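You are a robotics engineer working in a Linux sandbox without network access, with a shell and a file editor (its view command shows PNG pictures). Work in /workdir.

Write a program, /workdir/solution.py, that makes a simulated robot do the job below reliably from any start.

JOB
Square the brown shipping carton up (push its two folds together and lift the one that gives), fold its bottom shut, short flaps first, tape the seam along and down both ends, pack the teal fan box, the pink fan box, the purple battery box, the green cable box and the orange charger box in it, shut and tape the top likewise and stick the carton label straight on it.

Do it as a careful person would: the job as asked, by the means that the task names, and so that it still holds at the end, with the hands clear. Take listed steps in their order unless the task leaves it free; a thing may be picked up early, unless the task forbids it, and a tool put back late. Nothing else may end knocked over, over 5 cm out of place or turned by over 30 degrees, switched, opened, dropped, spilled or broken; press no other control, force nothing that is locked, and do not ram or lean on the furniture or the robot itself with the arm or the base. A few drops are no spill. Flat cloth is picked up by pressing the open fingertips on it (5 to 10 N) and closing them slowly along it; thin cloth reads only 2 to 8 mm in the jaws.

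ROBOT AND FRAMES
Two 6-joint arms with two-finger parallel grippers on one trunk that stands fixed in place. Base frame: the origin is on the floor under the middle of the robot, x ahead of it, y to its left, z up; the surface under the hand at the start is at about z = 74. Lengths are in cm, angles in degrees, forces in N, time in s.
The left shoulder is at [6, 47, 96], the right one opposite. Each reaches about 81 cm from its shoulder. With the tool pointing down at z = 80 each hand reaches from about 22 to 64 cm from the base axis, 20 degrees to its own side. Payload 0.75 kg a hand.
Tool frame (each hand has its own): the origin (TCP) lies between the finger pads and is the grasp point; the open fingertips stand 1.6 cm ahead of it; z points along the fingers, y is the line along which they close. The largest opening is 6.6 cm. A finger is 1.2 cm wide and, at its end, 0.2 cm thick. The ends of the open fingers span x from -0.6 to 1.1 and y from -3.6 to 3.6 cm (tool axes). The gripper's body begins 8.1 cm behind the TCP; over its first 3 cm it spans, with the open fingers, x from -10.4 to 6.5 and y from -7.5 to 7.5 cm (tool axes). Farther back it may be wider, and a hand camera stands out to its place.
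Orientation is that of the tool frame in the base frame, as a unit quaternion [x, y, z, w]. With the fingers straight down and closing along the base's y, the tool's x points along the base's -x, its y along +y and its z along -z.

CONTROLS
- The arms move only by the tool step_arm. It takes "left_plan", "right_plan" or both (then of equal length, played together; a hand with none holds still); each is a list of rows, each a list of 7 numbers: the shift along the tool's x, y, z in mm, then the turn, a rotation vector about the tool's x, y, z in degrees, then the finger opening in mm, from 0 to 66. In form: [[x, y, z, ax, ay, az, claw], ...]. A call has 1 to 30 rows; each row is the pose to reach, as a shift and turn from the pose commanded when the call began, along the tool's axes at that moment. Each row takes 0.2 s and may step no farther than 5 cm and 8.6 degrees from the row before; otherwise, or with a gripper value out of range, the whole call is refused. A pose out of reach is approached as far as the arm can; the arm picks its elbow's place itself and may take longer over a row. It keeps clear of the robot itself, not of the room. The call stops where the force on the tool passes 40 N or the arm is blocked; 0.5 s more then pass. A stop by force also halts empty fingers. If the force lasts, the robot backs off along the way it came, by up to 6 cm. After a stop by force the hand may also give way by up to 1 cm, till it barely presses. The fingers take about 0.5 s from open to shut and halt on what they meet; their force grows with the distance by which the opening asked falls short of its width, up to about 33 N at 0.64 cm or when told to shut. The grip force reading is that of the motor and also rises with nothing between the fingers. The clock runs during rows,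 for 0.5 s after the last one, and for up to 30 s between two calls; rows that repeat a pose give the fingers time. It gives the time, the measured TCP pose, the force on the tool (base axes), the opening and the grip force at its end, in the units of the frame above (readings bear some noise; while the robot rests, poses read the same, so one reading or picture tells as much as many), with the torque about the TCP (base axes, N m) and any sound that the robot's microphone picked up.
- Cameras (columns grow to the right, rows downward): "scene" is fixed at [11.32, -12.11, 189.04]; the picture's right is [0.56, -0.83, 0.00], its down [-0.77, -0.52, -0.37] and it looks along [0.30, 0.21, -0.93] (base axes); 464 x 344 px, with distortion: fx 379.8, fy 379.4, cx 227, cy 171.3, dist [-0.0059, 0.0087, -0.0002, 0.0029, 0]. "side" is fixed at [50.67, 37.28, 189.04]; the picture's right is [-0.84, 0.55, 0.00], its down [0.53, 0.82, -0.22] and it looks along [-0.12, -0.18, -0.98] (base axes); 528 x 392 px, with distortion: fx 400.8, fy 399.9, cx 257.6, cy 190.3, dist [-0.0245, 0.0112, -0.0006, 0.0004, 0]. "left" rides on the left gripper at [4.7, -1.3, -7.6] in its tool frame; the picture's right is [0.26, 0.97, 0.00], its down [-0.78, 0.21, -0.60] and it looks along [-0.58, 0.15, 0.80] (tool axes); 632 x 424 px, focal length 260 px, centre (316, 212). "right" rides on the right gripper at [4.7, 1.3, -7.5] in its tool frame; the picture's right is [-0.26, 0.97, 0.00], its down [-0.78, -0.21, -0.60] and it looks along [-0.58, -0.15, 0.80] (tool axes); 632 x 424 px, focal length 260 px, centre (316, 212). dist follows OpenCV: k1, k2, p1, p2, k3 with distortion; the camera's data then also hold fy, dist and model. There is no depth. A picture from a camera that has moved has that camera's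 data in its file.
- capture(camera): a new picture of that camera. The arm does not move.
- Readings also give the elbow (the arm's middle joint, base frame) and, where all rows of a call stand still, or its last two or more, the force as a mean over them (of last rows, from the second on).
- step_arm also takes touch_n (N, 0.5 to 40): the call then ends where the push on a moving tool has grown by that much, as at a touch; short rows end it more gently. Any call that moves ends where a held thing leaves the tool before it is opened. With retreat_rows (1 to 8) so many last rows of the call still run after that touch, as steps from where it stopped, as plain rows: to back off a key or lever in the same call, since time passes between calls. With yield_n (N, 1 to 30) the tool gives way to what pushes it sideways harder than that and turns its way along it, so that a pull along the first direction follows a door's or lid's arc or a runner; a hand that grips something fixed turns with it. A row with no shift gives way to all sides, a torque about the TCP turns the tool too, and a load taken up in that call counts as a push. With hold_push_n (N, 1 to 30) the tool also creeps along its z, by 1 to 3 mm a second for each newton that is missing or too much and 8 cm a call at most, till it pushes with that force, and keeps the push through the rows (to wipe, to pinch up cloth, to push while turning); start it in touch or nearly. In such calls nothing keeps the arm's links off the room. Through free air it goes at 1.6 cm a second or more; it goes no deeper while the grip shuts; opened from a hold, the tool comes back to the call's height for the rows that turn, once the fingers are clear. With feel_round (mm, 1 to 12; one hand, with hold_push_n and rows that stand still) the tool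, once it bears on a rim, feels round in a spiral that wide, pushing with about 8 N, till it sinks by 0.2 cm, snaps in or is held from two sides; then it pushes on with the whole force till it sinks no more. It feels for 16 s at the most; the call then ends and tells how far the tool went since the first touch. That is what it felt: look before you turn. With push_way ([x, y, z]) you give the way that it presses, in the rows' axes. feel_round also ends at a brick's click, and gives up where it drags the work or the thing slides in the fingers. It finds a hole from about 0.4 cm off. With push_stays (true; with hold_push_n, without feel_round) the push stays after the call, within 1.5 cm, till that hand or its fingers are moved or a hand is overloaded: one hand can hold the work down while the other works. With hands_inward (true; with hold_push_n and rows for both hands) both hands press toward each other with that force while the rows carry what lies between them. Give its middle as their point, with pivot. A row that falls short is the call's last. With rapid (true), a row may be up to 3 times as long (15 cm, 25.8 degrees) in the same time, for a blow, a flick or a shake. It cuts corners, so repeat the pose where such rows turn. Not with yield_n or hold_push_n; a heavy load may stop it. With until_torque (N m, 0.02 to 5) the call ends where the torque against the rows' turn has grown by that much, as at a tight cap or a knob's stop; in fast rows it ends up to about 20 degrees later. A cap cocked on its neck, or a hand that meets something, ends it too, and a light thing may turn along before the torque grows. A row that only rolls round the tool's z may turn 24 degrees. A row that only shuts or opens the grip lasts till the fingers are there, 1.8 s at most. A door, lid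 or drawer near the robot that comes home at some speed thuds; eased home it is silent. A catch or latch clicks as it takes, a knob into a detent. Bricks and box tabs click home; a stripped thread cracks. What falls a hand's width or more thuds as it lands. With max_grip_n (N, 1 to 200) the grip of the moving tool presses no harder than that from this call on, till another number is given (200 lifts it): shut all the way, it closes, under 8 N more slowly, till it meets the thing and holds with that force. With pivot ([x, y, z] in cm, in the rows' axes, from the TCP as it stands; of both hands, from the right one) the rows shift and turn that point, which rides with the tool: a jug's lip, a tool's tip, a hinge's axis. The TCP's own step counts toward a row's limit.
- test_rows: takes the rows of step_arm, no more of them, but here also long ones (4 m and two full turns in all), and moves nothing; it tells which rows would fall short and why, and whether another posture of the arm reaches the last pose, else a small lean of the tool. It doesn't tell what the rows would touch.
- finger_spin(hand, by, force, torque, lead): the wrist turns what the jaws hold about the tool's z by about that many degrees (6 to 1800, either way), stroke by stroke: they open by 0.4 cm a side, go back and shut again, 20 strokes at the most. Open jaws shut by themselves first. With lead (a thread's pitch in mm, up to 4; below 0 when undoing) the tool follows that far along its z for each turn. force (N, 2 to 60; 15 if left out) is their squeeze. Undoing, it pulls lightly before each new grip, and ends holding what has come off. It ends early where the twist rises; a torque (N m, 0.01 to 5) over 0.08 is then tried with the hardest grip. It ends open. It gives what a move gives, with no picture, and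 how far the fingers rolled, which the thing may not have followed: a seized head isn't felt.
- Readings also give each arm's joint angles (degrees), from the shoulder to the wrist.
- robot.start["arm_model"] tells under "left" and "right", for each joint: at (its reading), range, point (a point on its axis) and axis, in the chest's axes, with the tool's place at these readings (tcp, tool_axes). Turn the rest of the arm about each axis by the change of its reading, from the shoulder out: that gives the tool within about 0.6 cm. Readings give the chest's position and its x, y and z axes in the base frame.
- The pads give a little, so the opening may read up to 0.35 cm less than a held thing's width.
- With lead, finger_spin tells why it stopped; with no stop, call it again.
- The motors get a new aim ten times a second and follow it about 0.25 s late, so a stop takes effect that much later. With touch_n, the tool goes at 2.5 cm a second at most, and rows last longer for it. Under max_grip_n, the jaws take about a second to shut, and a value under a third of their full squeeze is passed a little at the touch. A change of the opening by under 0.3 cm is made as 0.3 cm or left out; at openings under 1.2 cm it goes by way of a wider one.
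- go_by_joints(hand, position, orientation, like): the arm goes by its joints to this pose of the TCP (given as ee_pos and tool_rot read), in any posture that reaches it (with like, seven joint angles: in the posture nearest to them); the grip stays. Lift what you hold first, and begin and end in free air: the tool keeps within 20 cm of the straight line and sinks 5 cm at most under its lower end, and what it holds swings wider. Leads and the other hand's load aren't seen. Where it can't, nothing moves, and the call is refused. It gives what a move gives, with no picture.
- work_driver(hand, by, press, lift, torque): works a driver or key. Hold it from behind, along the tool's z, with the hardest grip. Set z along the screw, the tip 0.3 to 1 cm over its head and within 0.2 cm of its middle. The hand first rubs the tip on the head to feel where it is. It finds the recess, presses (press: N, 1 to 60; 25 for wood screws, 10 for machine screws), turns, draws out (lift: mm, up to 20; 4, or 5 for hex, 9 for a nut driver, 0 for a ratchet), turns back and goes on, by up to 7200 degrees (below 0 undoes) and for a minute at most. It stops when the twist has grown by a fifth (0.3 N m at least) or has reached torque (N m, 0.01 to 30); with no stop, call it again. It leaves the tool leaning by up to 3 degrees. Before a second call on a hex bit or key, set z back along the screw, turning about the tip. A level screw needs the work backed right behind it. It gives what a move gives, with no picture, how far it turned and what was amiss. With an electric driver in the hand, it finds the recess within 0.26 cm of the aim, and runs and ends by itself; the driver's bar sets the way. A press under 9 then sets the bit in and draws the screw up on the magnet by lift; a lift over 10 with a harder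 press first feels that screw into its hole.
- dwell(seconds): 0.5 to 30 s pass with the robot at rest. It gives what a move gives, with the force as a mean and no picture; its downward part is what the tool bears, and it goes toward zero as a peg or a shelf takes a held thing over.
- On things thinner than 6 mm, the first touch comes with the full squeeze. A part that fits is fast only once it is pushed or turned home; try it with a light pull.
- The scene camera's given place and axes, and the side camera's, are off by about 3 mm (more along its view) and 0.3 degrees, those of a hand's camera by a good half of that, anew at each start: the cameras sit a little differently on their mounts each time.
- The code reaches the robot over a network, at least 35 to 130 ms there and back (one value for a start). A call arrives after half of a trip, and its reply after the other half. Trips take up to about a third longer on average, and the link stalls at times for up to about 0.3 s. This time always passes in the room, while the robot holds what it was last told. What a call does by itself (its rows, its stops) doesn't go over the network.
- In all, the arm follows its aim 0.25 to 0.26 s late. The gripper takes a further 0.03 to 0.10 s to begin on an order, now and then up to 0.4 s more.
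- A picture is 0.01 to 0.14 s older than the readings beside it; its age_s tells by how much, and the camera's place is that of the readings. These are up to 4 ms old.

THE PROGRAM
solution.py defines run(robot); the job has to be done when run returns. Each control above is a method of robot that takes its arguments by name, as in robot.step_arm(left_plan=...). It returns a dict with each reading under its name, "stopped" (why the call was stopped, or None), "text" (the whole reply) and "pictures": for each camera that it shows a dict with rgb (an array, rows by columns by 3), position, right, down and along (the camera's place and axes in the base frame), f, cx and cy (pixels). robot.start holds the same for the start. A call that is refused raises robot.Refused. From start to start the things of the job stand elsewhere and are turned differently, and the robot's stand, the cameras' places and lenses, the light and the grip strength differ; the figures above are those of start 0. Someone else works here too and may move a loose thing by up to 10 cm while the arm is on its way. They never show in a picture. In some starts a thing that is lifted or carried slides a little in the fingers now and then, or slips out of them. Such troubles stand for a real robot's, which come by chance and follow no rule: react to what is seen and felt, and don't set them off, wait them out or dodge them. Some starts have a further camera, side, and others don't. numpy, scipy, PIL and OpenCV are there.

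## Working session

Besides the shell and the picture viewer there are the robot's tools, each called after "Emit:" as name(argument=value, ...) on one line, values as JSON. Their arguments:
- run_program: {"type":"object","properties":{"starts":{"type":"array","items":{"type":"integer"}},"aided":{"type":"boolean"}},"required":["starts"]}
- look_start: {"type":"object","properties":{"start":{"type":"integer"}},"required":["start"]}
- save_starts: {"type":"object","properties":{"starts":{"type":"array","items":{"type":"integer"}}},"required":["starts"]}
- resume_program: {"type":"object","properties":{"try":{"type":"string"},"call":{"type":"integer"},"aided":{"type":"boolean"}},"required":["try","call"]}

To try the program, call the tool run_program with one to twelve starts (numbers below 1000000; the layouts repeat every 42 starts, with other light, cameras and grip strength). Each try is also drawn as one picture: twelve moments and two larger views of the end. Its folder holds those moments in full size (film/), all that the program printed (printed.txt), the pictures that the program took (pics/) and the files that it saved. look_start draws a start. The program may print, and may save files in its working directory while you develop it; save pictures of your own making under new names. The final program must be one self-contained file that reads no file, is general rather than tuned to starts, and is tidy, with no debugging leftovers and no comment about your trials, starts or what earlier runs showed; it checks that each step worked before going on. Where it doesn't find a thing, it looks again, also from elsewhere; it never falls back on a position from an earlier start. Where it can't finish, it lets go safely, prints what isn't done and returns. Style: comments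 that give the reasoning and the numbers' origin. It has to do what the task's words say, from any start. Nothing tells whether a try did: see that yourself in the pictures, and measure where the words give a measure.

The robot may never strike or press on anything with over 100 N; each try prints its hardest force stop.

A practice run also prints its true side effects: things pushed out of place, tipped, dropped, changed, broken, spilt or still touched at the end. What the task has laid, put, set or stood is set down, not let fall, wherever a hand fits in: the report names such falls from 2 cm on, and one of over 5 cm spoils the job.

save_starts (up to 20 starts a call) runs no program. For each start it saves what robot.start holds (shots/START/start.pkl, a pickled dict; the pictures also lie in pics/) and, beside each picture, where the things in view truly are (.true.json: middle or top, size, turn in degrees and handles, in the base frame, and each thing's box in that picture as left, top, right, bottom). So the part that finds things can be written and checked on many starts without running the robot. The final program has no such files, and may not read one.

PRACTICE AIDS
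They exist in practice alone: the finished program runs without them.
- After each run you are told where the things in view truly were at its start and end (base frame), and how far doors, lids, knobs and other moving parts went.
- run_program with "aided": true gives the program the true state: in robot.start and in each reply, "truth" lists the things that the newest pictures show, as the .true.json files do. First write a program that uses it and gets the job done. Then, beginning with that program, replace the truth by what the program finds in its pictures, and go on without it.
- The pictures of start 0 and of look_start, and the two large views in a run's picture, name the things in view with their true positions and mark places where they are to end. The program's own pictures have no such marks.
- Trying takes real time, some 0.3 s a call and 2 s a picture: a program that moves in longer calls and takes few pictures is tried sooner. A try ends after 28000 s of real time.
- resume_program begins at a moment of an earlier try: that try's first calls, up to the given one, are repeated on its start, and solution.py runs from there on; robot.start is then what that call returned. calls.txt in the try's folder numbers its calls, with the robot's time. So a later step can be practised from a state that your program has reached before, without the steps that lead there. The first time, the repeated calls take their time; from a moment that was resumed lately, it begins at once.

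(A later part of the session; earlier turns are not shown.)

View /workdir/tmp/v273.png

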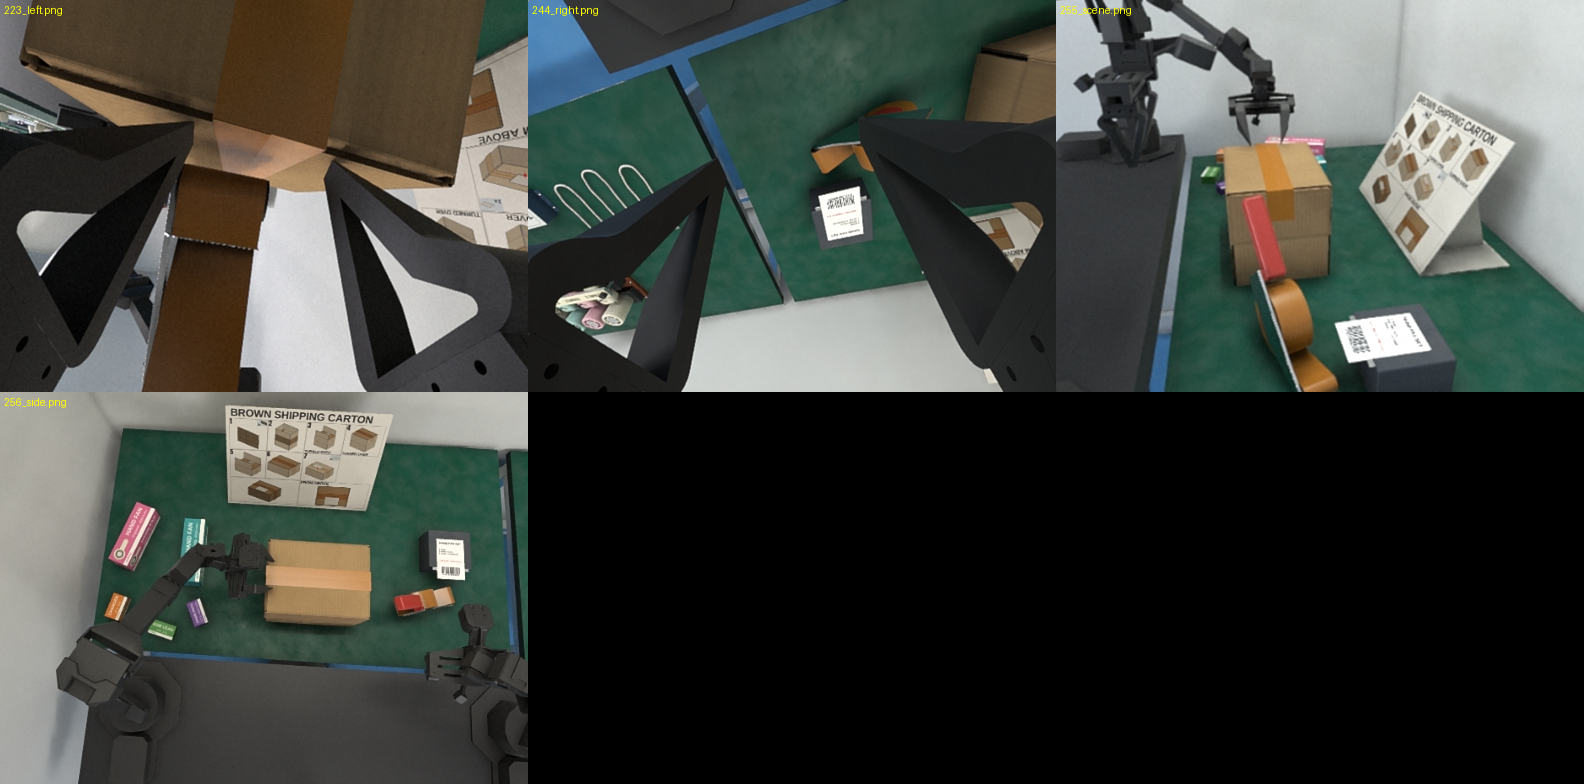

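```bash
cd /workdir && ls runs/180_start273/pics/*.png | sed 's/.*\///' | awk -F_ '$1>225 && $1<345' | tr '\n' ' '; echo; awk '$2>420 && $2<490' runs/180_start273/calls.txt | tr '\n' ';'; echo; grep -n "def tape" -A75 solution.py | sed -n 1,130p
```

```text
226_left.png 241_right.png 244_right.png 246_right.png 248_right.png 250_right.png 252_right.png 254_right.png 255_scene.png 256_side.png 276_right.png 278_right.png 280_right.png 282_right.png 284_right.png 286_right.png 288_right.png 289_scene.png 290_side.png 312_right.png 314_scene.png 315_side.png 316_right.png 319_scene.png 320_side.png 321_left.png 322_right.png 332_scene.png 333_side.png 334_left.png 335_right.png 
251 420.1 s step_arm;252 420.2 s capture;253 421.9 s step_arm;254 422.0 s capture;255 422.1 s capture;256 422.2 s capture;257 437.1 s step_arm;258 440.1 s step_arm;259 443.1 s step_arm;260 443.9 s step_arm;261 445.0 s step_arm;262 450.4 s step_arm;263 452.0 s step_arm;264 452.9 s step_arm;265 456.1 s step_arm;266 458.7 s step_arm;267 459.7 s step_arm;268 463.3 s step_arm;269 464.6 s step_arm;270 465.4 s step_arm;271 466.5 s step_arm;272 467.9 s step_arm;273 468.7 s step_arm;274 471.0 s step_arm;275 472.0 s step_arm;276 472.1 s capture;277 474.8 s step_arm;278 474.9 s capture;279 475.0 s capture;280 475.1 s capture;281 476.9 s step_arm;282 478.6 s step_arm;283 478.7 s capture;284 478.9 s capture;285 479.0 s capture;286 479.1 s capture;287 483.5 s step_arm;288 484.8 s step_arm;289 487.5 s step_arm;290 488.7 s step_arm;
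1313:    def taped_side(self):
1314-        """Where the taped bottom is, as the tape on the right end wall shows it. All ways have the same outline."""
1315-        view = self.find_carton(OPEN_CARTON, *self.both, spread=(5, 3, 10))[-1]
1316-        patch = np.array([[(x, -LONG, z) for x in (-1, 0, 1)] for z in (5.5, 6.5, 7.5)])
1317-        tans = {side: view.sample(view.tan, self.carton(0, 0, WIDE) + patch @ (self.carton.axes @ rot(Y, pitch)).T).mean()
1318-                for side, pitch in (("up", 0), ("far", 90), ("down", 180))}
1319-        return max(tans, key=tans.get)
1320-
1321-    def turn_upright(self):
1322-        self.dip = 3
1323-        self.choose_spot(38.5, WALL / 2 + BOARD)
1324-        if self.taped_side() == "up":
1325-            self.lay_over(0)
1326-        if self.taped_side() == "far" and (abs(self.carton.yaw) > 6 or self.carton.x < self.spot.x - 6.5):
1327-            self.lay_over(90)
1328-        if self.taped_side() == "far":
1329-            self.carton = self.carton.moved((FLAP - BOARD) / 2)
1330-            self.choose_dip()
1331-            self.stand_up(WALL / 2 + BOARD)
1332-        if self.taped_side() != "down":
1333-            raise Trouble("the carton does not stand on its bottom")
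1334-
1335-    def twist_to(self, goal, top, wall):
1336-        """Turns the shut carton between open fingertips, the left ones on the wall that faces `wall`.
1337-
1338-        They slide on the card, so only their push turns it; packed, it needs them toward opposite corners.
1339-        """
1340-        start = self.carton
1341-        squeeze, aside, dip = (12, 0, 58) if self.boxes else (15, 2.5 * np.clip((goal.yaw - start.yaw) / 20, -1, 1), 65)
1342-
1343-        def on_wall(arm, place, out, height=0.0, push=0.0):
1344-            azimuth = place.yaw + wall + (0 if arm is self.left else 180)
1345-            normal, along, _ = rot(Z, azimuth).T
1346-            point = place(0, 0, top - 2.5 + height) + normal * ((LONG if wall % 180 else WIDE) + out) - along * aside
1347-            return arm.reaching(Way(point, pointing(azimuth + 180, dip), OPEN, -push * normal))
1348-
1349-        def go(*stations, **how):
1350-            self.move({arm: [on_wall(arm, *station) for station in stations] for arm in self.both}, **how)
1351-
1352-        go((start, 2, 7), swing=True)
1353-        go((start, 2.5, 4.5), (start, 2))
1354-        self.carton = start.toward(goal, 0.5)
1355-        # It is slid to the spot first, as its corners need the room there.
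1356-        go((start, 0, 0, squeeze), *((replace(goal, yaw=yaw), 0, 0, squeeze) for yaw in np.linspace(start.yaw, goal.yaw, 10)),
1357-           step=1.3)
1358-        self.carton = goal
1359-        go((goal, 1.2), (goal, 2, 4), (goal, 2, 7))
1360-
1361-    def push_out(self, top):
1362-        """It turns about where its weight lies and so creeps toward the robot; both hands push it back."""
1363-        def station(arm, x, height=0.0):
1364-            return Way(vec(x - WIDE, self.carton.y + 9 * arm.side, TABLE + top - 3 + height), pointing(0, 72), OPEN)
1365-
1366-        near, far = self.carton.x - 2, self.spot.x + 0.5
1367-        self.move({arm: station(arm, near, 8) for arm in self.both}, swing=True)
1368-        self.move({arm: [station(arm, near), station(arm, far), station(arm, far - 2), station(arm, far - 2, 8)]
1369-                   for arm in self.both}, step=1.2)
1370-        self.carton = replace(self.carton, x=self.spot.x)
1371-
1372-    def turn_round(self, top):
1373-        """By 180 degrees, so that the other end faces the right hand, in strokes as long as the wrists allow."""
1374-        for _ in range(8):
1375-            self.find_carton(carton(top), *self.both, spread=(6, 4, 45))
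1376-            if abs(self.carton.yaw - 180) > 8 or abs(self.carton.y - self.spot.y) > 4:
1377-                wall = 90 * np.ceil((35 - self.carton.yaw) / 90)
1378-                self.twist_to(replace(self.spot, yaw=min(135 - wall, 180)), top, wall)
1379-            elif self.carton.x < self.spot.x - 3:
1380-                self.push_out(top)
1381-            else:
1382-                self.carton = self.carton.moved(yaw=-180)
1383-                return
1384-        raise Trouble("the carton does not turn")
1385-
1386-
1387-# ---------------------------------------------------------------------------------------------
1388-# Folding the flaps
--
1787:    def tape_right_end(self, top, second):
1788-        """The left hand holds the flaps down, and does not let go of them while they are not taped."""
1789-        start = 8 if second else 3
1790-        for _ in range(5):
1791-            taped = self.see_tape(top)
1792-            if taped > LONG + 5:
1793-                self.release(self.left)
1794-                self.folded = False
1795-                return
1796-            if second or taped > 4:
1797-                self.release(self.left)
1798-                self.hold_down(self.left, top)
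1799-            elif not self.left.way.push.any():
1800-                self.shut(top)
1801-                self.find_carton(carton(top), self.right)
1802-            try:
1803-                self.take_gun(top)
1804-                self.aim_gun(top, start, second)
1805-                self.lay_strip(top, start)
1806-            except Trouble as trouble:
1807-                print(f"While taping, {trouble}.")
1808-                self.arms.push_again()
1809-            self.return_gun()
1810-        raise Trouble("the tape does not take")
1811-
1812-
1813-# ---------------------------------------------------------------------------------------------
1814-# Packing
1815-# ---------------------------------------------------------------------------------------------
1816-
1817-FLOOR = 0.75  # the folded bottom flaps
1818-SHELF = FLOOR + FAN[2]
1819-
1820-
1821-@dataclass(frozen=True)
1822-class Berth:
1823-    """How a box is gripped, and where the middle of its bottom goes in the carton."""
1824-    size: tuple
1825-    point: np.ndarray
1826-    axes: np.ndarray
1827-    depth: float      # of the fingertips under the box's top
1828-    dip: float = 90   # of the hand, along the box
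1829-    along: float = 0  # of the fingers from the box's middle
1830-
1831-    @property
1832-    def tips(self):
1833-        return vec(self.along, 0, self.size[2] - self.depth)
1834-
1835-    def holding(self, point, axes, claw=0.0):
1836-        """The hand with the box's bottom at this point."""
1837-        grip = pointing(0, self.dip)
1838-        return Way(point, axes @ grip, claw, at=TIP - self.tips @ grip)
1839-
```

```bash
cd /workdir && python3 - <<'E'
from PIL import Image, ImageDraw
names=['276_right','289_scene','290_side','312_right','314_scene','315_side']
W,H=528,392
im=Image.new('RGB',(W*3,H*2))
for i,n in enumerate(names):
    p=Image.open(f'runs/180_start273/pics/{n}.png').convert('RGB').resize((W,H)); ImageDraw.Draw(p).text((4,4),n,fill='yellow'); im.paste(p,(i%3*W,i//3*H))
im.save('tmp/v273.png')
E
sed -n 372,410p solution.py
```

```text
        for first in range(0, len(rows[arm]), self.ROWS):
            plans = {}
            for arm in commands:
                origin, axes = arm.sent
                chunk = rows[arm][first:first + self.ROWS]
                plans[arm.name + "_plan"] = [
                    np.r_[(p - origin) @ axes * 10, rotvec(axes.T @ r), claw * 10].tolist() for p, r, claw in chunk]
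                arm.sent = chunk[-1][:2]
            self.take(self.robot.step_arm(**plans, **options))
            if self.stopped:
                for arm in commands:
                    arm.restart(arm.way.claw)
                return

    def short(self, poses):
        return all(np.linalg.norm(b[0] - a[0]) < self.ROW_SHIFT
                   and np.linalg.norm(rotvec(a[1].T @ b[1])) < self.ROW_TURN for a, b in zip(poses, poses[1:]))

    def settle(self, *arms, within=0.25):
        """Repeats the last station until the hands truly stand there."""
        for _ in range(3):
            if all(np.linalg.norm(arm.here(arm.way.at).point - arm.way.point) < within for arm in arms):
                return
            self.move({arm: arm.way for arm in arms})

    def wait(self, seconds):
        self.take(self.robot.dwell(seconds=seconds))

    def grip(self, claw, *arms, **options):
        """Opens or shuts the fingers; such a row lasts until they are there."""
        for arm in arms:
            arm.way = replace(arm.way, claw=claw)
        self.take(self.robot.step_arm(**{arm.name + "_plan": [[0] * 6 + [claw * 10]] for arm in arms}, **options))


# ---------------------------------------------------------------------------------------------
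# Seeing
# ---------------------------------------------------------------------------------------------
```

View /workdir/tmp/v273.png

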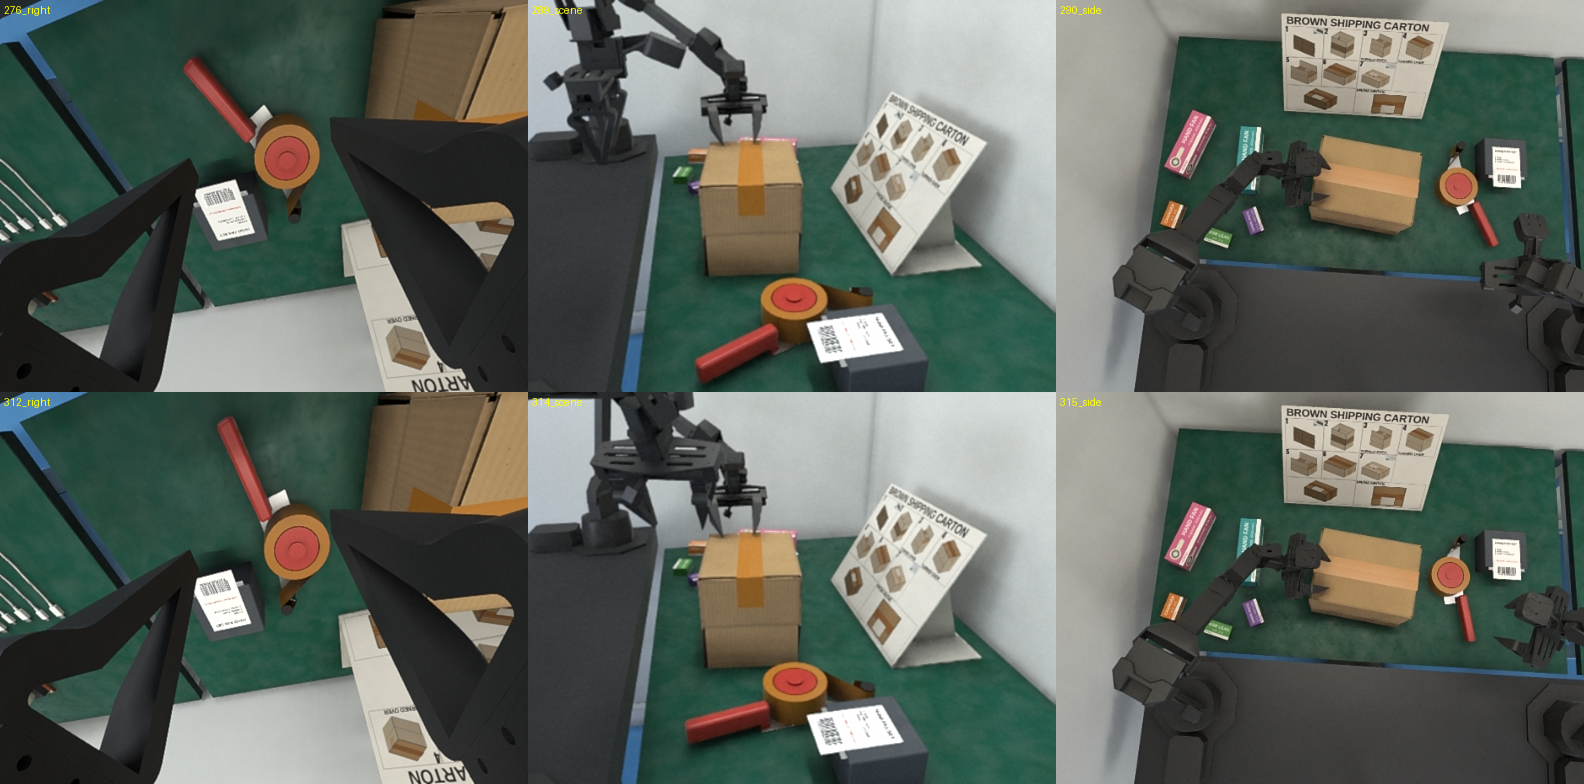

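```bash
cd /workdir && cmp solution.py tmp/final179.py && cmp solution.py runs/180_start280/solution.py && echo "same file as tried"; grep -n "^import\|^from" solution.py; grep -n -i "truth\|open(\|pickle\|imwrite\|\.save(\|debug\|TODO\|trial\|earlier run\|start [0-9]" solution.py; python3 -m py_compile solution.py && echo compiles; for s in runs/179_* runs/180_*; do echo "$(basename $s): $(tail -1 $s/printed.txt) ($(($(wc -l < $s/printed.txt)-1)) notes)"; done; cat runs/179_*/printed.txt | grep -v "packed and labelled" | cut -c1-130
```

```text
same file as tried
5:import itertools
6:from dataclasses import dataclass, field, replace
7:from functools import cached_property
9:import cv2
10:import numpy as np
11:from scipy.optimize import minimize
12:from scipy.spatial.transform import Rotation
compiles
179_start258: The carton is packed and labelled. (0 notes)
179_start259: The carton is packed and labelled. (0 notes)
179_start260: The carton is packed and labelled. (0 notes)
179_start261: The carton is packed and labelled. (0 notes)
179_start262: The carton is packed and labelled. (1 notes)
179_start263: The carton is packed and labelled. (1 notes)
179_start264: The carton is packed and labelled. (1 notes)
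179_start265: The carton is packed and labelled. (2 notes)
179_start266: The carton is packed and labelled. (0 notes)
179_start267: The carton is packed and labelled. (0 notes)
179_start268: The carton is packed and labelled. (1 notes)
179_start420: The carton is packed and labelled. (1 notes)
180_start269: The carton is packed and labelled. (3 notes)
180_start270: The carton is packed and labelled. (0 notes)
180_start271: The carton is packed and labelled. (0 notes)
180_start272: The carton is packed and labelled. (0 notes)
180_start273: The carton is packed and labelled. (2 notes)
180_start274: The carton is packed and labelled. (0 notes)
180_start275: The carton is packed and labelled. (0 notes)
180_start276: The carton is packed and labelled. (0 notes)
180_start277: The carton is packed and labelled. (0 notes)
180_start278: The carton is packed and labelled. (0 notes)
180_start279: The carton is packed and labelled. (0 notes)
180_start280: The carton is packed and labelled. (0 notes)
While taping, the arm was stopped: stopped in row 9 (right hand): the held thing left the tool; the commanded pose is now the meas
While packing the green box, the fingers missed the green box.
While taping, the arm was stopped: stopped in row 7 (right hand): the held thing left the tool; the commanded pose is now the meas
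While putting the tape gun back, the arm was stopped: stopped in row 13 (right hand): the held thing left the tool; the commanded 
While putting the tape gun back, the arm was stopped: stopped in row 2 (right hand): the held thing left the tool; the commanded p
While packing the orange box, the arm was stopped: stopped in row 5 (left hand): the held thing left the tool; the commanded pose 
While packing the pink box, the arm was stopped: stopped in row 7 (left hand): the held thing left the tool; the commanded pose is
```

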